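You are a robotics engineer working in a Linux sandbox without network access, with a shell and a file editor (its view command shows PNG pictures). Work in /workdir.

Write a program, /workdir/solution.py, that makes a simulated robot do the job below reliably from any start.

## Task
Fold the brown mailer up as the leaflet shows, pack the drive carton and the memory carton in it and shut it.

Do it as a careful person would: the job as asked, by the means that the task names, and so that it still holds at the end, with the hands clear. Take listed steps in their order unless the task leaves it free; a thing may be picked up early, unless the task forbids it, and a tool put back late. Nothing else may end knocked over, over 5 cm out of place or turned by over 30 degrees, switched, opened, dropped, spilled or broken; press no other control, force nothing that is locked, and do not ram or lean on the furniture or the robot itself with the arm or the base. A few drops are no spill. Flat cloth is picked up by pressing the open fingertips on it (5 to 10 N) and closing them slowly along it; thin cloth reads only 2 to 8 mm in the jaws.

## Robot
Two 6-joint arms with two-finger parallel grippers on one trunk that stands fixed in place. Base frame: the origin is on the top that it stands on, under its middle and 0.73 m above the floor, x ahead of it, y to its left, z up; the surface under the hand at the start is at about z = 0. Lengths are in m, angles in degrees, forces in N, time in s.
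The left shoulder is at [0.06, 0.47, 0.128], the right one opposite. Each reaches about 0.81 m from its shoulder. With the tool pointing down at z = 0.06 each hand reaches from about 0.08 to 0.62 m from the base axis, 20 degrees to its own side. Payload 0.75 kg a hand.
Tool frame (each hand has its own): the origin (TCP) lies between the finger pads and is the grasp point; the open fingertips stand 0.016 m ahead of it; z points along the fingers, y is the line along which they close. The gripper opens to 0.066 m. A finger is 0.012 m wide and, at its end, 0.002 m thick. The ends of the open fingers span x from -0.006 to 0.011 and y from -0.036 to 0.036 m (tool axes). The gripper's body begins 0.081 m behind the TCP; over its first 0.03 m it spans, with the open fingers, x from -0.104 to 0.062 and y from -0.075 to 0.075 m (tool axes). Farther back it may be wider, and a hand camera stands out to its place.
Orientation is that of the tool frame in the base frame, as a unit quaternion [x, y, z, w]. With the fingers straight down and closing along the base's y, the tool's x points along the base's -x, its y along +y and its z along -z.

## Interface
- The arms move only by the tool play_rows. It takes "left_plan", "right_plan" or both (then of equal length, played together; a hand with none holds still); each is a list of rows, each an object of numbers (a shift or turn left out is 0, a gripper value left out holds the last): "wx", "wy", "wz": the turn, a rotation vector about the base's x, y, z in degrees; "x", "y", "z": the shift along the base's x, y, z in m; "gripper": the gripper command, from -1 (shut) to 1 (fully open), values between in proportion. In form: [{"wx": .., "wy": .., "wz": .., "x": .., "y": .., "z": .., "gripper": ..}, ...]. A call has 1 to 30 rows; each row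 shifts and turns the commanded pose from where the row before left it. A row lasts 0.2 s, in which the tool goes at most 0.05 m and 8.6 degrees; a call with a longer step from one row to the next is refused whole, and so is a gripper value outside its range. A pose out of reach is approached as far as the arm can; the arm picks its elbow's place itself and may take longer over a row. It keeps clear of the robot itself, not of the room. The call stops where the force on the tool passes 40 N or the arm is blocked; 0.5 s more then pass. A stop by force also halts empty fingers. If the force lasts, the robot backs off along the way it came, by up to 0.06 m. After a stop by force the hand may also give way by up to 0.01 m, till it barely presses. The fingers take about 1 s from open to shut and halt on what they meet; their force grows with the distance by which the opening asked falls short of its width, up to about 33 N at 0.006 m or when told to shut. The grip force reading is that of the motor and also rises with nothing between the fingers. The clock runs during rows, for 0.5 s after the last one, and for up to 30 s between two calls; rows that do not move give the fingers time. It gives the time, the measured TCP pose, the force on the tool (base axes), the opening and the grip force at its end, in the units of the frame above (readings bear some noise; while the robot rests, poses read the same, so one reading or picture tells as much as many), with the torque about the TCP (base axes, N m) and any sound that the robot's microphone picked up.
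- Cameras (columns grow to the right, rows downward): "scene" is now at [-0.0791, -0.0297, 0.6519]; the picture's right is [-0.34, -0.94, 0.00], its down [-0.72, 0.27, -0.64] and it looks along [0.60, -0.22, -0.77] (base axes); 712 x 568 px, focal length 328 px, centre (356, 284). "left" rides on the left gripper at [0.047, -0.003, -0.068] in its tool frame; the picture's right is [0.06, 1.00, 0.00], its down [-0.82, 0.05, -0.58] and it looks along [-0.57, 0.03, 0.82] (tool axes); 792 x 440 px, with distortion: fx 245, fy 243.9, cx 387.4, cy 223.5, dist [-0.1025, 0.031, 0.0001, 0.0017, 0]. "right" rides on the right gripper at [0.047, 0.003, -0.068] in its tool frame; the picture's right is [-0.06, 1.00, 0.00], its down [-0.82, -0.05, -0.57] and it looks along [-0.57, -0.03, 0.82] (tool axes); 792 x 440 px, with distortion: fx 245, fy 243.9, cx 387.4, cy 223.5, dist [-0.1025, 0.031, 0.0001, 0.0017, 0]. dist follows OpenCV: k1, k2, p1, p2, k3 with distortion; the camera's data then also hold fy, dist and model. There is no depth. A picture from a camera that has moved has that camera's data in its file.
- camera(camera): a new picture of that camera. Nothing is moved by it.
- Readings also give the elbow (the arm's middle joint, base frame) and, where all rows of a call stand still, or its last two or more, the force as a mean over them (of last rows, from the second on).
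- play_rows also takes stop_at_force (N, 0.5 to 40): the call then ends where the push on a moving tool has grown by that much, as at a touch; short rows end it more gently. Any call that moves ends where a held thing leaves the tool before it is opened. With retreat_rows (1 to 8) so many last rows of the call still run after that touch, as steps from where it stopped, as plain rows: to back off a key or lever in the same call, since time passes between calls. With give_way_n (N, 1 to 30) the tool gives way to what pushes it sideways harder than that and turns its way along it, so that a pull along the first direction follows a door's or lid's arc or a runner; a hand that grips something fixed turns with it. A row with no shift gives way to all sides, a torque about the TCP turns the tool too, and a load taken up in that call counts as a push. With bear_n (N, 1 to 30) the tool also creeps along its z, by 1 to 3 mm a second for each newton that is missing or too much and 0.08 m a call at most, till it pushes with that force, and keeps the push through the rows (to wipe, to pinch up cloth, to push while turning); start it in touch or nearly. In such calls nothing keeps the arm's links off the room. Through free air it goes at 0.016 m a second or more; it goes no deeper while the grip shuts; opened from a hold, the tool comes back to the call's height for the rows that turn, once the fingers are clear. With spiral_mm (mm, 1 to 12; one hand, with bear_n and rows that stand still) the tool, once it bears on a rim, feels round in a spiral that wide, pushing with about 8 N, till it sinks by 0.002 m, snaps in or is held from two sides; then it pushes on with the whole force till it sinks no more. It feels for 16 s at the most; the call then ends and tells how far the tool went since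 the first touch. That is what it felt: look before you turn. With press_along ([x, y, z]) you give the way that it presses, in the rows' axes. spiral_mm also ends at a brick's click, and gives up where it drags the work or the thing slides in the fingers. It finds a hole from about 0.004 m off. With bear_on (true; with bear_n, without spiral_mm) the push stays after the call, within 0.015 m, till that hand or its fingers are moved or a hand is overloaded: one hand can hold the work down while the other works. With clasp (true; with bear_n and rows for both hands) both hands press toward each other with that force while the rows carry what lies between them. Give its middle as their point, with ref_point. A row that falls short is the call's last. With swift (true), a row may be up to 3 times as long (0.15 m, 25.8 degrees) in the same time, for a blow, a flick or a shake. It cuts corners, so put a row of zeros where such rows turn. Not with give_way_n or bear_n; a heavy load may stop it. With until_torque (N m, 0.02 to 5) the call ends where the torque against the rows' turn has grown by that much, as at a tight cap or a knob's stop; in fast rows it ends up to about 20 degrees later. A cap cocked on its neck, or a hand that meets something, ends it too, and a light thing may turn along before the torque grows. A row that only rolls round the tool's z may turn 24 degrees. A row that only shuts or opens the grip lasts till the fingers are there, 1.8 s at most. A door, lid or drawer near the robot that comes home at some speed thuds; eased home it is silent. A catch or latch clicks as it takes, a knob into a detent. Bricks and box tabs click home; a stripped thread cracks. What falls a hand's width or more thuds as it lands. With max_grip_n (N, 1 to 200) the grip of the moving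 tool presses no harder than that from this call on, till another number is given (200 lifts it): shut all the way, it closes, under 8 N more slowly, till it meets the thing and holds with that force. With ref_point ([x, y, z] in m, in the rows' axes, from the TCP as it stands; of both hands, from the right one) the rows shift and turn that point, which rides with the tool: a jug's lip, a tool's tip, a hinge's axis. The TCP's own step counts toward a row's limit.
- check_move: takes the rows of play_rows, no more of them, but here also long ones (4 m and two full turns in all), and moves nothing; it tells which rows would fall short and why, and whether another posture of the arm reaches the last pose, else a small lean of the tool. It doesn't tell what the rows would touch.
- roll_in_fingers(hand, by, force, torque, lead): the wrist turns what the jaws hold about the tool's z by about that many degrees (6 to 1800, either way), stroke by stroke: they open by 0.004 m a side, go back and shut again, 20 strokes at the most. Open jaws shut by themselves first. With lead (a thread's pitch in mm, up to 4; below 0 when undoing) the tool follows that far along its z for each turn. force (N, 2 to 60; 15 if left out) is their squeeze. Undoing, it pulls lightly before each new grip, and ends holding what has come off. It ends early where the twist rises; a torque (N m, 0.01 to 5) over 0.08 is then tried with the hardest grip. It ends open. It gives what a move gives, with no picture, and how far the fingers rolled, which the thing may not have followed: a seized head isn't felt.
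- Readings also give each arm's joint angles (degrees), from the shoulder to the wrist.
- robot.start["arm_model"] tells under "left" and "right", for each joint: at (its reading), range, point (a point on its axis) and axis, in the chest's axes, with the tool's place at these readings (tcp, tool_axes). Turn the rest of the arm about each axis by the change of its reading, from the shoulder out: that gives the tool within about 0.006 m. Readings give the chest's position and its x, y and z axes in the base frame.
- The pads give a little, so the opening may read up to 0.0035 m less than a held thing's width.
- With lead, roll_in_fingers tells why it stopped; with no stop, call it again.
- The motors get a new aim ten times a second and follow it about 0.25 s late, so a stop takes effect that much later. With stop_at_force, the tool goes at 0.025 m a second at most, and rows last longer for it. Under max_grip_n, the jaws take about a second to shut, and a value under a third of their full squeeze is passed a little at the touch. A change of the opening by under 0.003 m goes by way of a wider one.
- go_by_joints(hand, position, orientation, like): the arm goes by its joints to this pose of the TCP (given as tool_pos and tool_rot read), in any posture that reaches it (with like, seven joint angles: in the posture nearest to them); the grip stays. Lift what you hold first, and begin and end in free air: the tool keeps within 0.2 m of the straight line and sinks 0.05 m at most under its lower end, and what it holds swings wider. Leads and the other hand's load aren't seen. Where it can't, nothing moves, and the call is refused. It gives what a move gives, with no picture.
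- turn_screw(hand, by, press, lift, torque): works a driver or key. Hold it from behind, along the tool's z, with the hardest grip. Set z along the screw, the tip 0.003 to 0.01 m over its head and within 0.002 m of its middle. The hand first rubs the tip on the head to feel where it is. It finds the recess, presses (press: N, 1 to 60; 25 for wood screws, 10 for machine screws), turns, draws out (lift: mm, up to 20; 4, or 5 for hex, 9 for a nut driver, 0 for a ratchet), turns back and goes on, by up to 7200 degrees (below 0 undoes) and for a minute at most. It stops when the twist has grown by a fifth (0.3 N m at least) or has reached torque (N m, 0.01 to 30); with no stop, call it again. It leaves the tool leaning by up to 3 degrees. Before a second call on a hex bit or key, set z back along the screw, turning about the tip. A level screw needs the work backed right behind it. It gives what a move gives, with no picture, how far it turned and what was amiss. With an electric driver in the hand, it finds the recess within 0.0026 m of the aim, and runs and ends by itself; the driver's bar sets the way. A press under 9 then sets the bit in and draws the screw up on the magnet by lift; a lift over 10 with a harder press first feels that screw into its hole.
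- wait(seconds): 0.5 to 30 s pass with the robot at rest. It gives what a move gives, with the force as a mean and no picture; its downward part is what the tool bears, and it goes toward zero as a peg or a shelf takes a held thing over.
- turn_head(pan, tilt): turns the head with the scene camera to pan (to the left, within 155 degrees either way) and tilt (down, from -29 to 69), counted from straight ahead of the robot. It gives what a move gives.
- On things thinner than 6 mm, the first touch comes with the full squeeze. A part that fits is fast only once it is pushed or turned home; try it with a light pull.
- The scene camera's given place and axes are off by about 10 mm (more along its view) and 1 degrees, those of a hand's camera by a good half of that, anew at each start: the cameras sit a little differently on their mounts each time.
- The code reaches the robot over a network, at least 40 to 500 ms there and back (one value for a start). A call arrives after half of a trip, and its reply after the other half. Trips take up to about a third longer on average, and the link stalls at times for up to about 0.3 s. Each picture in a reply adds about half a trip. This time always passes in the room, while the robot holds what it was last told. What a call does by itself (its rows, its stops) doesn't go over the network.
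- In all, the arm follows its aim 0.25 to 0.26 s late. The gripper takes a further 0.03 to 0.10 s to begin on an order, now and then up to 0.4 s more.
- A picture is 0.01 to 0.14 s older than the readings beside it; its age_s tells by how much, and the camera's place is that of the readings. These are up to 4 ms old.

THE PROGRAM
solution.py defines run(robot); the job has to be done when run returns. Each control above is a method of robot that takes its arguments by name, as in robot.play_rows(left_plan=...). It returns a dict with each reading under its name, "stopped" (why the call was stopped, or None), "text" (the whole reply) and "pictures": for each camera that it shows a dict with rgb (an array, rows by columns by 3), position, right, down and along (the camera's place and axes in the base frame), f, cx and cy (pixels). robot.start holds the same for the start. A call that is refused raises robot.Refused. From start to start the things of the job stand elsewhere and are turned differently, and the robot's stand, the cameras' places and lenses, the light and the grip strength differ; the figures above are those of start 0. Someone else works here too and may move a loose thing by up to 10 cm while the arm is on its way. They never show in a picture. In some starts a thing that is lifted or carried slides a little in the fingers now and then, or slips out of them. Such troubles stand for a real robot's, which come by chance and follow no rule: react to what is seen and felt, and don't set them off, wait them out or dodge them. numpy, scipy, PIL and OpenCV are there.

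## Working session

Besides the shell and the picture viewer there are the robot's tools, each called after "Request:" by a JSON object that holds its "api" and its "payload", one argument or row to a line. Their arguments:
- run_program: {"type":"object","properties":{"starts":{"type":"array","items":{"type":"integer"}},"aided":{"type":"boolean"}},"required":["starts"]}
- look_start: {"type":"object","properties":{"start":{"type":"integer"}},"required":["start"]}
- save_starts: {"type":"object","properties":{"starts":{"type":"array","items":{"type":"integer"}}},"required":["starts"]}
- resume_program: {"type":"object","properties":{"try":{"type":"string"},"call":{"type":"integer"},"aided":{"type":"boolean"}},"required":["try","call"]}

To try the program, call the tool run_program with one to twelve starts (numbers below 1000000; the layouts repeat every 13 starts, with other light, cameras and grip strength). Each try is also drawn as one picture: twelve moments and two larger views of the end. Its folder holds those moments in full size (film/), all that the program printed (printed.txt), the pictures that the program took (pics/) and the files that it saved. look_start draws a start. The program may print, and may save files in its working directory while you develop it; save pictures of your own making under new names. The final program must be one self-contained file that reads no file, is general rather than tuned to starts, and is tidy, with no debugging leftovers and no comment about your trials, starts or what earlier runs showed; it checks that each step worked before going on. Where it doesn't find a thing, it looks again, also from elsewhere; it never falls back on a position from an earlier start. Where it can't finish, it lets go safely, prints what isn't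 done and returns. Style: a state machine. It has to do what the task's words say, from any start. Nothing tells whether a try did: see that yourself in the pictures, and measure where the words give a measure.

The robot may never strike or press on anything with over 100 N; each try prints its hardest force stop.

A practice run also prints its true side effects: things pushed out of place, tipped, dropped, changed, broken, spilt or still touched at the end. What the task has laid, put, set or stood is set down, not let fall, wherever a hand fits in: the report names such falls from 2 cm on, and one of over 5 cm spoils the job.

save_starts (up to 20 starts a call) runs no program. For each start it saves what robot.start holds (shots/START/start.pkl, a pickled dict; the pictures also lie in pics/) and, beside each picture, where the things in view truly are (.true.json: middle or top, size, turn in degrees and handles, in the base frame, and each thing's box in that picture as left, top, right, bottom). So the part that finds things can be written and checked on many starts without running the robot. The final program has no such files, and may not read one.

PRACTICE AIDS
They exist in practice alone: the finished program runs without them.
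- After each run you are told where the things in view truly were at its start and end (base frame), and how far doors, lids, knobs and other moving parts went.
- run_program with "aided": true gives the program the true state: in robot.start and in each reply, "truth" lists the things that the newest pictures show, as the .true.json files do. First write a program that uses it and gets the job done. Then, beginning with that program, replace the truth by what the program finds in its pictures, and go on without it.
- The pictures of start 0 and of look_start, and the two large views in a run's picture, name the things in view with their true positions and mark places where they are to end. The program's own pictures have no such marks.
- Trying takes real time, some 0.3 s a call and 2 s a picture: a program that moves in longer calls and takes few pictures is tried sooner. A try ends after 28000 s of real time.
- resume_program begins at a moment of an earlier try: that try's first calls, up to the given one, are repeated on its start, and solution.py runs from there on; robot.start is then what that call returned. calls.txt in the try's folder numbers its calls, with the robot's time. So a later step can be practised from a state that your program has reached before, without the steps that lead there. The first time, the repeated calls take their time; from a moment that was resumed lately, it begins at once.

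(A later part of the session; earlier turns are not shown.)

```bash
cd /workdir && sed -n 285,540p src/job.py
```

```text
    def raise_front(self):
        """The left hand slips a finger under the raised ear, grips it and creases the front wall by it."""
        lower, pin = fingertip(1), pointing(90, 55, 90)
        grasp = placed((88, 105, HALF), pointing(-120, 0, -90))
        scoop = (folded(EAR, {EAR: 58}) @ grasp)[:3, :3]

        def by_ear(front):
            return self.box @ folded(EAR, {EAR: min(80, 58 + 0.4 * front), "front": front}) @ grasp

        self.approach(lambda: {"left": self.at(1, (112, 165, 30), scoop, lower), "right": self.at(1, (0, -15, 30), pin)},
                      grip={"left": OPEN, "right": 0}, tolerance=0.006)
        self.rig.place({"left": self.at(1, (105, 160, self.ground + 6), scoop, lower), "right": self.at(1, (0, -15, 20), pin)}, tolerance=0.003)
        self.rig.move({"right": self.at(1, (0, -20, -15), pin)}, speed=0.05)
        self.rig.move({"left": [self.at(1, (x, y, self.ground + z), scoop, lower) for x, y, z in ((98, 135, 5), (87, 102, 8))]}, speed=0.05)
        self.rig.move({"left": by_ear(0)}, speed=0.025, grip={"left": 0}, free=False, hold=4)
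        require(self.arms["left"].opening > 0.001, "the front ear is not gripped")
        self.rig.move({"left": [by_ear(front) for front in (15, 30, 45, 60, 72, 85)]}, speed=0.06, free=False, hold=3)
        self.rig.move({"left": by_ear(55)}, speed=0.06, free=False)
        self.rig.move({}, grip={"left": 0.03}, hold=3)
        self.rig.move({"left": backed(by_ear(55), 70)}, speed=0.08, free=False)
        self.rig.move({"right": self.at(1, (0, -25, 40), pin)}, speed=0.06, free=False)
        self.rig.move({"right": self.at(1, (-40, -190, 130), pointing(40, 70)), "left": self.at(1, (80, 130, 120), pointing(-90, 85))})
        self.look({**PLACE, "front": 6, EAR: 6}, {"front": 44, EAR: 46}, scan={"front": range(0, 70, 4)})
        require(self.shape["front"] > 25, "the front wall does not stay up")
        self.done("front wall")
        return "grip_front"

    def grip_front(self):
        """The left hand takes the front wall upright between its jaws; it holds the mailer by it from now on."""
        def astride(front, depth=0):
            return self.box @ folded("front", {"front": front}) @ placed((75 + depth, 45, HALF), turn(Y, 90)[:3, :3] @ pointing(-90, 63))

        slope = np.clip(self.shape["front"] + 8, 50, 90)
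        self.approach(lambda: {"left": [backed(astride(slope, 10), 90), backed(astride(slope, 10), 62)]}, grip={"left": 0.05})
        self.rig.move({"left": astride(slope, 10)}, speed=0.06)
        self.rig.move({"left": astride(slope)}, speed=0.02, grip={"left": 0.012}, hold=2)
        self.rig.move({}, grip={"left": 0}, hold=4)
        require(0.001 < self.arms["left"].opening < 0.004, "the front wall is not gripped")
        self.rig.move({"left": [astride(front) for front in np.linspace(slope, 90, 4)[1:]]}, speed=0.06, free=False, hold=2)
        self.look({**PLACE, "front": 1}, {"front": 90})
        self.hold(1, "front")
        return "raise_back"

    def raise_back(self):
        """The right hand pins the back wall while the left tips the floor up and over against it."""
        pin = pointing(-30, 50, -30)
        self.carry(x=360, y=60, yaw=4)
        self.look(HELD)
        flat = dict(self.shape)
        self.rig.place({"right": [self.at(-1, (-114, 130, 90), pin), self.at(-1, (-114, 80, 20), pin)]}, grip={"right": 0}, tolerance=0.003)
        self.rig.move({"right": self.at(-1, (-112, 82, -12), pin)}, speed=0.04)
        self.carry(tilt=50, front=50)
        self.carry(tilt=95, front=30, sink=8)
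        self.lean()
        self.rig.move({"right": [box_of(flat) @ mirrored(placed(position, pin), -1)
                                 for position in ((-118, 84, 10), (-170, 140, 20), (-150, 230, 90))]}, speed=0.08, free=False)
        self.carry(tilt=120)
        self.carry(tilt=60, front=50, sink=0, x=375)
        self.carry(tilt=0, front=90)
        self.carry(x=299, yaw=0)
        self.look({**HELD, "back": 3}, {"back": 53}, scan={"back": range(0, 80, 2)})
        require(self.shape["back"] > 34, "the back wall does not stay up")
        self.done("back wall")
        return "fold_ears"

    def fold_ears(self):
        """The free hand pushes the two ears of its side far round, so that they stay about square."""
        side = self.side
        ears = [("back ear", side), ("front ear", side)][::side]
        for _ in range(3):
            for ear in dropwhile(lambda ear: self.shape.get(ear, 0) > 66, ears):
                self.push_ear(ear[0])
            self.rig.move({HAND[side]: self.at(side, (0, 205, 75), pointing(-90, 80))}, grip={HAND[side]: OPEN}, hold=2)
            self.look(HELD, dict.fromkeys(ears, 78), hands=[HAND[side]])
            for ear in ears:
                self.shape[ear] = max(range(0, 140, 4), key=lambda angle: brown_cover(self.views[1], {**self.shape, ear: angle}, ear))
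            if min(self.shape[ear] for ear in ears) > 66:
                self.rig.move({HAND[side]: self.at(side, (40, 250, 120), pointing(-90, 70))}, grip={HAND[side]: 0})
                return "lay_back"
        raise Failed(f"the ears on the {HAND[side]} do not stay folded")

    def push_ear(self, name):
        side, hand = self.side, HAND[self.side]
        wall, way = ("front", 1) if name == "front ear" else ("back", -1)

        def tip(angle):
            return spot((name, 1), {wall: self.shape[wall], (name, 1): angle}, (way * 96, 133, -3))

        def finger(angle):
            swing = 25 * np.clip(angle / 90, 0, 1) * (self.shape["back"] > 70)
            return pointing(-90, 45, -90) if way > 0 else pointing(-100 - swing, 42, -90)

        behind = tip(-25) + 14 * min(way, 0) * X
        self.rig.place({hand: [self.at(side, behind + (0, 45, 20), finger(0)), self.at(side, behind + 3 * Z, finger(0))]},
                       tolerance=0.004, grip={hand: 0})
        self.rig.place({hand: [self.at(side, tip(angle), finger(angle)) for angle in (0, 30, 60, 90, 120, 155)]}, speed=0.08, tolerance=0.004)
        self.rig.move({hand: [self.at(side, tip(100), finger(100)), self.at(side, (way * 25, 170, 50), finger(0))]}, speed=0.1, free=False)

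    def lay_back(self):
        """Tips the mailer onto its back wall, short of square: the ears then stand clear of the side wall's crease."""
        if self.side < 0:
            self.carry(tilt=45, front=70, sink=-8, x=390, y=60, yaw=3)
            self.carry(tilt=88, front=78, sink=-10, x=410)
            self.carry(0.05, sink=6)
            self.look(TIPPED, {"back": 88})
            require(self.shape["tilt"] > 70, "the mailer does not tip onto its back wall")
            self.lean()
            self.tip(tilt=80, front=80)
        else:
            self.carry(tilt=86, sink=4, x=399, y=0, yaw=0)
            self.look(HELD)
        return "roll_inner" if self.shape.get(("outer", self.side), 0) > 30 else "raise_side"

    def raise_side(self):
        """A fingertip sweeps the side wall up against the ears."""
        side = self.side
        hand = HAND[side]

        def behind(angle, reach):
            cos, sin = cos_sin(angle)
            return 37, 98 + reach * cos + 6 * sin, HALF + reach * sin - 6 * cos

        self.rig.place({hand: [self.over(side, (100, 220, 40), -100, 60), self.over(side, (100, 260, -30), -115, 60),
                               self.over(side, (35, 200, -25), -115, 60)]}, grip={hand: 0}, tolerance=0.004)
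        self.rig.move({hand: [self.over(side, behind(angle, reach), heading, dip) for angle, reach, heading, dip in (
            (0, 100, -115, 60), (20, 100, -115, 60), (40, 100, -115, 60), (60, 95, -105, 50), (88, 85, -105, 50))]}, speed=0.06, free=False)
        self.rig.move({hand: self.over(side, (35, 175, 70), -100, 55)})
        self.look({**HELD, ("outer", side): 6}, {("outer", side): 52, ("front ear", side): 87, ("back ear", side): 87},
                  scan={("outer", side): range(0, 90, 4)})
        require(self.shape["outer", side] > 30, f"the {hand} side wall does not stay up")
        return "roll_inner"

    def span(self, outer, inner, x=-5, dip=22):
        """The pose and opening that put the working hand's fingertips at two (y, z) places in the box."""
        gap = np.subtract(outer, inner)
        opening = (np.hypot(*gap) - 2) / 1000
        return self.over(self.side, (x, *inner), np.degrees(np.arctan2(gap[1], gap[0])), dip, fingertip(-1, opening)), opening

    def stroke(self, spans, exact=False, **options):
        hand = HAND[self.side]
        poses, openings = map(list, zip(*spans))
        if exact:
            self.rig.place({hand: poses}, grip={hand: openings}, **options)
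        else:
            self.rig.move({hand: poses}, grip={hand: openings}, free=False, **options)

    def roll_inner(self):
        """One finger keeps the outer wall upright while the other rolls the inner wall over and down to its slots."""
        side = self.side
        hand, outer, top, inner = HAND[side], ("outer", side), ("top", side), ("inner", side)
        spread = {**HELD, outer: 3, top: 8, inner: 8}
        clicks = self.rig.clicks
        self.stroke([(self.over(side, position, heading, dip), 0.05) for position, heading, dip in (
            ((35, 205, 45), -95, 62), ((40, 235, 25), -65, 78), ((35, 260, 25), -10, 68), ((10, 265, 30), -3, 42), ((-2, 245, 25), -28, 28))]
                    + [self.span((212, 26), (172, 58), dip=30)], exact=True, tolerance=0.003)
        to_come = 91 - self.shape["tilt"]       # each degree of tilt brings the wall a millimetre along the fingers
        self.stroke([self.span((174, 39), (135, 72), dip=27), self.span((139, 45 + to_come), (102, 81 + to_come))], speed=0.06)
        self.shape.update({outer: 89, top: 4, inner: 3, ("front ear", side): 90, ("back ear", side): 90})
        self.tip(tilt=90, **({"front": 85} if side < 0 else {}))
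        self.stroke([self.span((122, 48), (85, 84)), self.span((102, 50), (64, 85)), self.span((100, 46), (54, 72))], speed=0.04)
        self.look(spread, {top: 60, inner: 13})
        self.stroke([self.span((100, 38), (54, 56)), self.span((100, 25), (63, 35), -12, 26)], speed=0.04)
        self.look(spread, {top: 80, inner: 40})
        self.stroke([self.span((101, 12), (76, 12), -18, 28)], exact=True, speed=0.04, tolerance=0.002)
        self.stroke([self.span((101, 22), (84, 22), -18, 28), self.span((101, 32), (88.5, 32), -18, 28)], speed=0.015)
        self.look(spread, {outer: 90, top: 78, inner: 100})
        if self.rig.clicks < clicks + 2:
            self.seat_tabs()
        self.clicks[side] += self.rig.clicks - clicks
        self.shape.update({outer: 90, top: 80, inner: 100})
        return "hand_over" if side < 0 else "leave_wall"

    def seat_tabs(self):
        """Squeezes the double wall, then leans on it with a light grip: its foot swings over the slots."""
        hand = HAND[self.side]
        self.rig.move({}, grip={hand: 0}, hold=5)
        self.rig.move({}, grip={hand: 0}, hold=5, max_grip_n=10)
        upright, pivot = self.arms[hand].tool, apply(self.box, (0, self.side * 0.094, 0.045))
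        self.rig.move({hand: [turn(self.side * self.box[:3, 0], angle, pivot) @ upright for angle in (5, 10, 15, 19)]},
                      speed=0.02, hold=2, free=False)
        self.rig.move({hand: upright}, grip={hand: 0.02}, hold=3, free=False, max_grip_n=200)

    def hand_over(self):
        """The right hand takes the finished right wall, and stands the mailer up for its left side."""
        self.rig.place({"right": self.over(-1, (-10, 94.5, 14), 0, 30)}, grip={"right": 0.024}, speed=0.06)
        self.rig.move({}, grip={"right": 0}, hold=5)
        require(0.006 < self.arms["right"].opening < 0.012, "the right wall is not double")
        self.rig.move({}, grip={"left": 0.05}, hold=3)
        self.rig.move({"left": backed(self.arms["left"].tool, 80)}, speed=0.08)
        self.rig.move({"left": [self.over(1, (80, 130, 100), -30, 50), self.parked(1)]})
        self.holder = None
        self.look(HELD)
        self.hold(-1, "floor")
        self.carry(tilt=0, sink=2, x=309, y=0, yaw=0)
        self.look(HELD)
        self.done("right wall")
        self.side = 1
        return "fold_ears"

    def take_wall(self):
        """The right hand takes the finished right wall from above, and brings the box back to the middle."""
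        grip = lambda: self.at(-1, (-10, 94.5, 14), pointing(0, 120))
        self.approach(lambda: {"right": [backed(grip(), 150), backed(grip(), 80)]}, grip={"right": 0.045})
        self.rig.place({"right": grip()}, speed=0.06, tolerance=0.003)
        self.rig.move({}, grip={"right": 0}, hold=5)
        require(0.006 < self.arms["right"].opening < 0.012, "the right wall is not gripped")
        self.look(HELD)
        self.hold(-1, "floor")
        if "left wall" not in self.to_do:
            return "set_down"
        self.carry(tilt=0, sink=2, x=309, y=0, yaw=0)
        self.look(HELD)
        return "fold_ears"

    def leave_wall(self):
        """The left hand backs off the finished left wall."""
        self.rig.move({}, grip={"left": 0.055}, hold=2)
        self.look(HELD)
        self.rig.move({"left": [self.over(1, (-5, 95, 35), -5, 28), self.over(1, (15, 95, 90), -5, 30)]}, speed=0.08)
        self.rig.move({"left": [self.over(1, (25, 150, 95), -20, 40), self.over(1, (60, 230, 60), -50, 65)]}, speed=0.1)
        self.look(HELD, scan={("outer", 1): (52, 90), ("top", 1): (40, 80), ("inner", 1): (60, 100)})
        require(self.shape["outer", 1] > 75, "the left wall springs open")
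        self.done("left wall")
        return "set_down"

    def set_down(self):
        """Stands the folded box on the table and lets go of it."""
        self.carry(tilt=0, sink=3, x=255, y=0, yaw=0)
        self.rig.move({}, grip={"right": 0.055}, hold=3)
        self.rig.move({"right": backed(self.arms["right"].tool, 80)}, speed=0.08)
        self.rig.move({"right": self.at(-1, (60, 200, 150), pointing(-60, 75))})
        self.holder = None
        self.look({"x": 10, "y": 8, "yaw": 3, "back": 2, "front": 1}, {"lift": 0, "roll": 0, "tilt": 0, "back": 85, "front": 84, "lid": 0})
        return "press_tabs"

    def press_tabs(self):
        """Presses down each side wall whose tabs have not been heard to click."""
        for side, hand in HAND.items():
            for x in (30, 15):
                if self.clicks[side] >= 2:
                    break
                clicks, finger = self.rig.clicks, pointing(-90, 80)
                self.approach(lambda: {hand: [self.at(side, (60, 170, 130), finger), self.at(side, (x, 93, 110), finger),
                                              self.at(side, (x, 93, 76), finger)]}, grip={hand: 0}, tolerance=0.0015)
                self.rig.move({hand: self.at(side, (x, 93, 50), finger)}, speed=0.03, hold=2)
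                self.rig.move({hand: [self.at(side, (x, 93, 100), finger), self.at(side, (60, 200, 150), finger)]}, speed=0.08, free=False)
                self.clicks[side] += self.rig.clicks - clicks
            require(self.clicks[side] >= 2, f"the tabs of the {hand} wall do not click")
        return "fetch"

    @staticmethod
    def locate(carton, view):
        place = find_carton(view, carton, 0.004)
        return None if place is None else place @ turn(Z, 180 * (abs((yaw_of(place) - 30 + 180) % 360 - 180) > 90))

    def search(self, name):
```

```bash
cd /workdir && sed -n 266,335p src/see.py; cat dev/dry.py dev/lg.sh dev/show.sh dev/vt.py
```

```text
    pixels, top, eye = carton_pixels(view, carton), level + carton.height / 1000, view.camera[:3, 3]
    if not len(pixels):
        return None
    points = view.on_level(pixels, top) * 1000
    ways = np.transpose(cos_sin(np.arange(0, 360, 7.5)))
    inner = (np.abs(pixels - np.divide(view.rgb.shape[1::-1], 2)) < np.divide(view.rgb.shape[1::-1], 2) - 3).all(1)
    ways = ways[inner[(points @ ways.T).argmax(0)]]         # where the picture's border does not cut the outline
    reach = (points @ ways.T).max(0)
    corners = np.array([(x, y, 0) for x in (-0.5, 0.5) for y in (-0.5, 0.5)]) * [carton.length, carton.width, 0]

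    def misses(place):
        upper = apply(turn(Z, place[2]), corners)[:, :2] + place[:2]
        lower = upper + (1000 * eye[:2] - upper) * (top - level) / (eye[2] - level)
        return (np.r_[upper, lower] @ ways.T).max(0) - reach

    if len(ways) < 24:
        return None
    middle, size, yaw = cv2.minAreaRect(np.float32(points))
    fit = least_squares(misses, (*middle, yaw + 90 * (size[1] > size[0])), loss="soft_l1")
    if np.abs(fit.fun).mean() > 2 + 2500 * eye[2] / view.picture["f"]:
        return None
    return pose((0, 0, level)) @ on_table(*fit.x[:2] / 1000, fit.x[2])


def nudge(values, shift, degrees):
    """A small move, from six values that count so many mm and degrees."""
    return pose(values[:3] * shift / 1000, spin(np.radians(values[3:6] * degrees)))


def fingertip_corners(views):
    """Pixels of the two corners of each open fingertip."""
    light = np.median([view.rgb.max(2) for view in views], 0).astype(np.float32)
    light = cv2.resize(light, None, fx=4, fy=4)[400:1040, 800:2340]
    dark = np.uint8(light < np.mean(np.percentile(light, [10, 70])))
    fingers = sorted(cv2.findContours(dark, cv2.RETR_EXTERNAL, cv2.CHAIN_APPROX_NONE)[0], key=cv2.contourArea)[-2:]
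    if len(fingers) < 2:
        raise Failed("the fingertips do not show in the hand's pictures")
    corners = []
    for finger, inward in zip(sorted(fingers, key=lambda finger: finger[:, 0, 0].mean()), (1, -1)):
        finger = finger[:, 0] + [800, 400]
        corners += [finger[np.argmax(finger @ [0.45 * inward, -1])], finger[np.argmax(finger @ [inward, 0.1])]]
    return (np.array(corners) + 0.5) / 4 - 0.5


class Eyes:
    """The three cameras, and what is known of their errors."""
    FINGERTIPS = np.array([(x, y, 0.016) for y in (-0.033, 0.033) for x in (0.008, -0.002)])

    def __init__(self, rig):
        self.rig = rig
        self.mounts = {hand: np.linalg.inv(arm.reading) @ camera_of(rig.robot.start["pictures"][hand])
                       for hand, arm in rig.arms.items()}
        self.errors = {name: np.eye(4) for name in ("scene", *HANDS)}

    def view(self, name):
        view = View(self.rig.call("camera", camera=name)["pictures"][name])
        view.name = name
        if name in HANDS:
            arm = self.rig.arms[name]
            view.joints = arm.solve(view.given @ np.linalg.inv(self.mounts[name]), arm.read_joints)
        view.camera = self.camera(view, {hand: arm.offset for hand, arm in self.rig.arms.items()}, self.errors)
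        return view

    def camera(self, view, offsets, errors):
        if view.name not in HANDS:
            return view.given @ errors[view.name]
        tool = self.rig.arms[view.name].chain(view.joints + offsets[view.name])[0]
        return tool @ self.mounts[view.name] @ errors[view.name]

    def calibrate(self, views, blank):
#!/usr/bin/env python3
"""dry run of solution.py on a perfect robot: reach, wrist singularity, hand clearance"""
import sys,os,pickle,glob,numpy as np
from scipy.spatial.transform import Rotation as Rot
os.makedirs('/tmp/dry',exist_ok=True); os.chdir('/tmp/dry'); sys.path.insert(0,'/workdir')
import solution as S
def hull(op):
    h=op/2
    parts=[]
    for s in (-1,1):
        parts.append(np.array([(x,s*y,z) for z,xs,ys in ((.016,(-.003,.009),(h,h+.002)),(-.06,(-.028,.028),(h,h+.034))) for x in xs for y in ys]))
    box=lambda xs,ys,zs: np.array([(x,y,z) for x in xs for y in ys for z in zs])
    parts+=[box((-.02,.02),(-.075,.075),(-.072,-.108)),np.array([(x,y,z) for z,xs in ((-.08,(-.104,-.07)),(-.135,(-.135,-.07))) for x in xs for y in (-.023,.023)]),box((.03,.062),(-.012,.012),(-.06,-.09)),box((-.035,.035),(-.035,.035),(-.108,-.26))]
    return parts
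def cloud(op):
    u=np.linspace(0,1,5); W=np.array([[a*b*c for a in (1-i,i) for b in (1-j,j) for c in (1-k,k)] for i in u for j in u for k in u])
    return np.concatenate([W@p for p in hull(op)])
from scipy.spatial import cKDTree
PN=['f-','f+','rail','d405','cam','wrist']
import cv2
G=[(i,(x/1e3,y/1e3,.0015)) for i,p in enumerate(S.PANELS.values()) for x in range(-294,123,5) for y in range(-230,231,5) if cv2.pointPolygonTest(np.float32(p[3]),(x,y),False)>=0]
GP=np.array([g[0] for g in G]); GX=np.array([g[1] for g in G])
class Dry:
    Refused=RuntimeError
    def __init__(s): s.start=pickle.load(open('/workdir/shots/8/start.pkl','rb')); s.rig=None
    def __getattr__(s,n): return lambda **a: dict(text='',stopped=None,pictures={a.get('camera'):None})
def call(self,name,**a):
    self.n+=1
    if name=='play_rows':
        rows={h:a.get(h+'_plan') for h in S.HANDS}; n=max(len(r or []) for r in rows.values()); pitch={}; extra=set(); Fr=S.frames_of(self.job.shape); tree=cKDTree(np.einsum('nij,nj->ni',Fr[GP,:3,:3],GX)+Fr[GP,:3,3]); gap=1; low={}; elb={}
        for h in S.HANDS:
            arm=self.arms[h]
            if not hasattr(arm,'sim'): arm.sim=arm.reading.copy()
        for i in range(n):
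            C={}
            for h in S.HANDS:
                arm=self.arms[h]
                if rows[h]:
                    r=rows[h][i]; g=lambda *k: np.array([r.get(x,0.) for x in k])
                    arm.sim=S.pose(arm.sim[:3,3]+g('x','y','z'),S.spin(np.radians(g('wx','wy','wz')))@arm.sim[:3,:3])
                    if 'gripper' in r: arm.opening=(r['gripper']+1)/2*.066
                    arm.read_joints=arm.solve(arm.sim,arm.read_joints); arm.reading=arm.chain(arm.read_joints)[0]
                    pitch[h]=min(pitch.get(h,999),abs(np.degrees(arm.read_joints[4])))
                q=arm.read_joints; ey=abs(S.apply(S.turn(arm.axes[0],np.degrees(q[0]-arm.zero[0]),arm.points[0])@S.turn(arm.axes[1],np.degrees(q[1]-arm.zero[1]),arm.points[1]),arm.points[2])[1])*1e3
                if rows[h]: elb[h]=max(elb.get(h,0),ey)
                C[h]=S.apply(arm.tool,cloud(arm.opening)); low[h]=min(low.get(h,1),C[h][250:,2].min())
            if self.job.holder: self.arms[self.job.holder].force=np.array([0,0,1.2*self.job.sink])
            for h in S.HANDS:
                if rows[h]:
                    dp=(np.hypot(C[h][:,0],C[h][:,1])-.03).min()
                    if dp<.025: extra.add('%s post'%h)
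                    if self.job.state in ('fold_ears','raise_side','roll_inner','press_tabs','fetch','stow','fold_wings','turn_box','grip_flap','tuck_flap','press_lid','grip_front') and h!=self.job.holder or S.where().startswith('park'):
                        d,j=tree.query(C[h][250:]); k=d.argmin()
                        if d[k]<.007: extra.add('%s.%s/%s'%(h[0],PN[2+k//125],S.short(list(S.PANELS)[GP[j[k]]])))
            d,j=cKDTree(C['left']).query(C['right']); k=d.argmin()
            if d[k]<gap: gap=d[k]; who='L.%s/R.%s row %d/%d'%(PN[j[k]//125],PN[k//125],i,n)
        w=sorted(extra)
        for h in pitch:
            arm=self.arms[h]; q=np.degrees(arm.read_joints); m=np.minimum(q-np.degrees(arm.range[:,0]),np.degrees(arm.range[:,1])-q)
            if elb[h]>497: w.append('%s elbow %.0f'%(h,elb[h]))
            if pitch[h]<14: w.append('%s pitch %.0f'%(h,pitch[h]))
            if m.min()<5 or q[2]>165: w.append('%s limit %s'%(h,q.round()))
            if low[h]<.012: w.append('%s body low %.0f'%(h,low[h]*1e3))
        if gap<float(os.environ.get('GAP',.02)): w.append('gap %.0f %s'%(gap*1e3,who))
        if w: S.log(self.n,'WARN',S.where(),*w)
    return dict(text='',stopped=None,pictures={a.get('camera'):None})
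S.DevRig.call=call; S.Arm.FRICTION=S.Arm.FRICTION*0; S.require=lambda c,p:None
LAY=dict(x=331,y=2,yaw=-7.7) if len(sys.argv)<3 else dict(zip(('x','y','yaw'),map(float,sys.argv[2:5])))
S.Eyes.view=lambda s,n: type('V',(),{})(); S.Eyes.register=lambda *a:0; S.Eyes.calibrate=lambda s,v,b:dict(LAY); S.hunt_shape=lambda *a:[dict(LAY)]; S.agreement=lambda *a:1
S.find_carton=lambda v,c,*a: S.on_table(*{'d':(.315,-.391),'m':(.216,-.375)}['dm'[c.hue<100]],81); S.Job.in_box=lambda s,c,p: s.state=='stow'; S.Job.is_loaded=lambda s: s.load is not None
S.brown_cover=lambda v,s,e:-abs(s[e]-80); S.DevJob.save=lambda s:None
_l=S.DevJob.load.__func__
def load(cls,*a):
    g=_l(cls,*a)
    for arm in g.arms.values(): arm.command=arm.reading; arm.lag=arm.lag*0; arm.aim=arm.joints
    return g
S.DevJob.load=classmethod(load)
S.run(Dry()); print(open('log.txt').read() if sys.argv[1:2]==['v'] else ''.join(l for l in open('log.txt') if 'WARN' in l or 'PRINT' in l) or 'ok')
#!/bin/bash
# lg.sh [regex] [run prefix]
r=${2:-$(ls /workdir/runs | tail -1 | cut -c1-3)}
for d in /workdir/runs/${r}*; do echo "#### $(basename $d)"; grep -E "${1:-.}" $d/log.txt | sed -E 's/  */ /g; s/\[ /[/g'; grep -A22 Traceback $d/printed.txt | tail -8; done
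#!/bin/bash
# show.sh run state nth count
awk "/== $2/{c++} c>=$3{print; n++} n>$4{exit}" /workdir/runs/$1/log.txt | sed -E 's/  */ /g; s/\[ /[/g' | cut -c1-${W:-200}
"""vision test helpers"""
import sys,pickle,glob,json,time,types,numpy as np,cv2
np.set_printoptions(precision=1,suppress=True,linewidth=200)
S=types.ModuleType('S'); exec(''.join(open('/workdir/src/%s.py'%n).read() for n in ('core','blank','see')),S.__dict__)
LAY=[(.326,.081,8.4),(.221,.018,-32.1),(.324,.054,-15.9),(.349,.031,18.6),(.24,.087,3.2),(.293,.042,18.6),(.252,.035,38.6),(.337,.013,11.5),(.331,.002,-7.7),(.237,.065,24.6),(.331,.054,-2.5),(.255,.075,-20.2),(.215,.014,13.2)]
def load(f):
    c=json.load(open(f[:-4]+'.json')); c['rgb']=cv2.imread(f)[...,::-1].copy(); return c
def draw(view,shape,scale=2,box=None,camera=None):
    im=cv2.resize(view.rgb,None,fx=scale,fy=scale,interpolation=cv2.INTER_CUBIC); sk=S.Sketch(view,[(shape,view.camera if camera is None else camera)],1); w=sk.worth(np.zeros(0),0)
    for p,x in zip(view.project(sk.points),w): cv2.circle(im,tuple(np.int32((p+.5)*scale*16-8).tolist()),20,(0,255,0) if x>.1 else (255,0,0) if x<-.1 else (0,0,255),-1,cv2.LINE_AA,4)
    return im if box is None else im[int(box[1]*scale):int(box[3]*scale),int(box[0]*scale):int(box[2]*scale)]
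def mont(ims,cols):
    h=max(i.shape[0] for i in ims); w=max(i.shape[1] for i in ims); W=np.zeros((h*((len(ims)+cols-1)//cols),w*cols,3),np.uint8)
    for j,im in enumerate(ims): W[h*(j//cols):h*(j//cols)+im.shape[0],w*(j%cols):w*(j%cols)+im.shape[1]]=im if im.ndim==3 else im[...,None]
    cv2.imwrite('/workdir/pics/a.png',W[...,::-1])
def nudged(cam,v): return S.pose(cam[:3,3]+v[:3],S.spin(v[3:])@cam[:3,:3])
NAMES={'front wall':'front','back wall':'back','lid':'lid','tuck flap':'flap'}
for w,sd in (('left',-1),('right',1)):
    for a,b in (('inner wall','inner'),('wall top','top'),('outer wall','outer'),('front ear','front ear'),('back ear','back ear'),('lid wing','wing')): NAMES[w+' '+a]=(b,sd)
def shape_of(truth,last={}):
    d={t['name']:t for t in truth}; s=dict(last)
    for n,t in d.items():
        if n[13:] in NAMES: s[NAMES[n[13:]]]=t['now']
    if 'brown mailer' in d:
        m=d['brown mailer']; yaw=m['yaw']-90; ax=[t['axis'] for n,t in d.items() if n[13:] in ('front wall','back wall','lid','tuck flap')]
        s['roll']=0
        if ax:
            a=np.array(ax[0])*np.sign(ax[0][1]); yaw=np.degrees(np.arctan2(-a[0],a[1])); s['roll']=np.degrees(np.arcsin(a[2]))
        s.update(x=0,y=0,lift=0,yaw=yaw,tilt=m['tilt']); o=(np.array(m['centre'])-S.apply(S.box_of(s),(0,0,.0015)))*1e3; s.update(x=o[0],y=o[1],lift=o[2])
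    return s
def scene8():
    v=S.View(load('/workdir/runs/005_start8/pics/003_scene.png')); sig=np.r_[[.01]*3,[.02]*3]; sh=dict(x=331,y=2,yaw=-7.7)
    model=lambda x:[(sh,nudged(v.given,x*sig))]
    x=S.refine([v],model,S.search([v],model,np.zeros(6),(8,5,3,2))); return model(x)[0][1]
```

```bash
cd /workdir && W=220 dev/show.sh 092_start23 tuck_flap 1 60; ls runs | tail -25; df -h /workdir | tail -1
```

```text
366 == tuck_flap clock 763
368 mv tuck_flap+3 R[-43 -1 99] e[0 -1 0] F[5 -15 0] o0.2
370 true (241 8 y-20.4 t0 l0 r0)
371 mv tuck_flap+4 R[-38 1 89] e[-4 1 2] F[-6 4 10] o0.2
373 true (243 7 y-20.4 t0 l0 r0)
374 mv tuck_flap+5 L[42 80 104] e[0 7 -5] F[-8 2 -1] o3.2/31
376 true (241 11 y-14.5 t0 l0 r0) Lid=53 Flap=97
377 mv tuck_flap+14 L[49 72 72] e[-2 -1 1] F[-9 4 0] o4.2/32 R[-30 2 80] e[-3 2 4] F[-1 1 10] o0.2
378 carton dri [-4 28 12 1 1]
378 carton mem [-8 -39 12 2 1]
379 true (228 13 y-12.1 t1 l0 r1) Lid=69 Flap=100
380 mv tuck_flap+18 L[53 73 74] e[-4 0 1] F[10 4 -3] o10.5/0 R[-31 2 79] e[-6 2 6] F[-4 2 14] o0.2
382 true (228 12 y-11.5 t0 l0 r0) B=88 Lid=72 Flap=94 l.w=91
383 mv tuck_flap+19 L[45 108 92] e[-6 -5 0] F[12 -4 -8] o10.0/0
385 true (229 14 y-9.2 t0 l0 r0) l.w=88
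386 mv tuck_flap+20 R[-31 3 78] e[-6 3 11] F[-5 4 17] o0.2
388 true (230 14 y-9.7 t0 l0 r0)
389 mv look_at_lid+2 L[97 176 101] e[-3 1 -4] F[18 -2 -1] o65.9
391 true (230 15 y-9.7 t0 l0 r0)
393 look look_at_lid+3 fit 1.02 (234 19 y-10.2 t0 l0 r0) err [1 5 0] [0 0 0] B=88/92 Lid=74/87 Flap=94/86
393 == press_lid clock 801
395 mv press_lid+3 L[38 61 123] e[-2 1 -2] F[2 1 5] o0.0
397 true (230 14 y-9.7 t0 l0 r0)
398 mv press_lid+4 L[43 57 67] e[1 -3 11] F[1 0 14] o0.0
400 true (230 14 y-9.2 t0 l0 r0) Lid=95 Flap=84
401 mv press_lid+5 L[43 58 101] e[1 -2 1] F[-1 -1 -9] o0.0 R[-35 7 103] e[0 1 -5] F[0 -1 -9] o0.2
403 true (230 14 y-9.2 t0 l0 r0)
404 mv press_lid+6 L[68 148 134] e[-2 -2 -1] F[0 -3 -8] o0.0 R[104 -288 197] e[0 1 7] F[0 1 -10] o0.2
406 true (230 14 y-9.2 t0 l0 r0)
407 mv look_at_lid+2 L[101 176 109] e[1 1 4] F[-13 3 0] o65.5
409 true (230 14 y-9.2 t0 l0 r-0)
411 look look_at_lid+3 fit 1.08 (232 14 y-10.0 t0 l0 r0) err [0 1 0] [0 0 0] Lid=95/95 Flap=84/31
PRINT press_lid: the lid does not stay shut
411 == recover clock 828
412 mv leave_lid+2 L[105 181 109] e[4 1 4] F[-10 2 0] o35.8
413 mv leave_lid+4 L[107 203 136] e[1 0 2] F[-1 -1 -9] o35.8
414 mv leave_lid+5 L[104 271 133] e[-1 -1 -2] F[14 -2 -2] o35.8
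415 mv withdraw+5 L[104 272 133] e[-2 0 -2] F[12 -2 -2] o35.8
416 mv withdraw+7 L[114 311 188] e[2 -3 0] F[0 -2 -8] o35.8
417 mv withdraw+8 L[5 277 194] e[0 1 4] F[1 1 -8] o35.8
418 mv leave_lid+2 R[106 -285 202] e[1 0 12] F[4 4 3] o36.1
419 mv leave_lid+4 R[100 -292 234] e[0 -1 7] F[1 0 -8] o36.1
420 mv leave_lid+5 R[96 -363 224] e[-4 -2 -3] F[7 5 4] o36.1
421 mv withdraw+7 R[93 -365 221] e[-3 -2 -3] F[10 5 4] o36.1
422 mv withdraw+8 R[106 -283 192] e[2 2 2] F[-6 -9 -6] o36.1
423 mv look_at_lid+2 L[96 176 96] e[-4 1 -9] F[-13 3 -1] o65.6
425 look look_at_lid+3 fit 1.17 (232 14 y-10.5 t0 l0 r0) err [0 1 0] [0 0 -1] Lid=95/96 Flap=84/34
425 == grip_flap clock 862
426 !! grip_flap+3 stopped in row 25 (left hand): the force on the tool passed its limit at 40 N [] [-0.6 -3.3 -0.1] [-2.9 -2.1 -2.5]
427 !! grip_flap+3 stopped in row 3 (left hand): the force on the tool passed its limit at 40 N [] [1. -1.2 1.8] [-7.8 -7.9 -8.1]
428 !! grip_flap+3 stopped in row 4 (left hand): the force on the tool passed its limit at 40 N [] [1.7 -5. -0.6] [-1. 1.1 1.2]
428 mv grip_flap+3 L[82 122 42] e[0 0 0] F[3 -5 -1] o31.8
430 true (230 14 y-9.2 t0 l0 r-0)
PRINT grip_flap: a hand does not get where it should: stopped in row 4 (left hand): the force on the tool passed its limit at 40 N
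430 == recover clock 881
431 mv leave_lid+2 L[81 122 42] e[0 0 0] F[1 -3 -2] o35.7
432 mv leave_lid+4 L[56 159 48] e[-11 4 -6] F[9 -4 -10] o35.7
433 mv leave_lid+5 L[69 227 56] e[3 2 2] F[-8 -2 6] o35.7
434 mv withdraw+5 L[70 228 57] e[4 3 3] F[-8 -2 6] o35.7
435 mv withdraw+7 L[45 293 181] e[3 4 4] F[1 -3 -9] o35.7
436 mv withdraw+8 L[2 272 193] e[-1 -4 3] F[0 1 -8] o35.7
087_start3
087_start4
087_start6
087_start7
087_start9
088_start13
088_start14
088_start15
088_start17
088_start18
088_start20
088_start22
088_start24
088_start25
088_start29
092_start14
092_start15
092_start17
092_start19
092_start20
092_start21
092_start22
092_start23
092_start25
092_start29
/dev/vda        252G  4.0G   78G   5% /
```

```bash
cd /workdir && python3 dev/lk.py 092_start23 411
```

```text
look_at_lid+3 fit 1.0830908 true 1.2456189
lid [(0, 111), (4, 100), (8, 98), (12, 92), (16, 100), (20, 115), (24, 128), (28, 125), (32, 120), (36, 117), (40, 118), (44, 115), (48, 115), (52, 119), (56, 122), (60, 129), (64, 137), (68, 141), (72, 142), (76, 140), (80, 144), (84, 157), (88, 171), (92, 198), (96, 202)]
lid [(0, 66), (4, 66), (8, 65), (12, 64), (16, 65), (20, 66), (24, 67), (28, 68), (32, 66), (36, 64), (40, 66), (44, 68), (48, 70), (52, 73), (56, 83), (60, 89), (64, 88), (68, 90), (72, 90), (76, 78), (80, 73), (84, 61), (88, 54), (92, 93), (96, 101)]
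flap [(0, 185), (6, 189), (12, 192), (18, 194), (24, 198), (30, 201), (36, 205), (42, 181), (48, 181), (54, 181), (60, 180), (66, 180), (72, 180), (78, 180), (84, 180), (90, 180), (96, 180), (102, 180)]
flap [(0, 103), (6, 103), (12, 104), (18, 103), (24, 102), (30, 101), (36, 100), (42, 103), (48, 103), (54, 104), (60, 109), (66, 108), (72, 113), (78, 116), (84, 115), (90, 117), (96, 118), (102, 118)]
```

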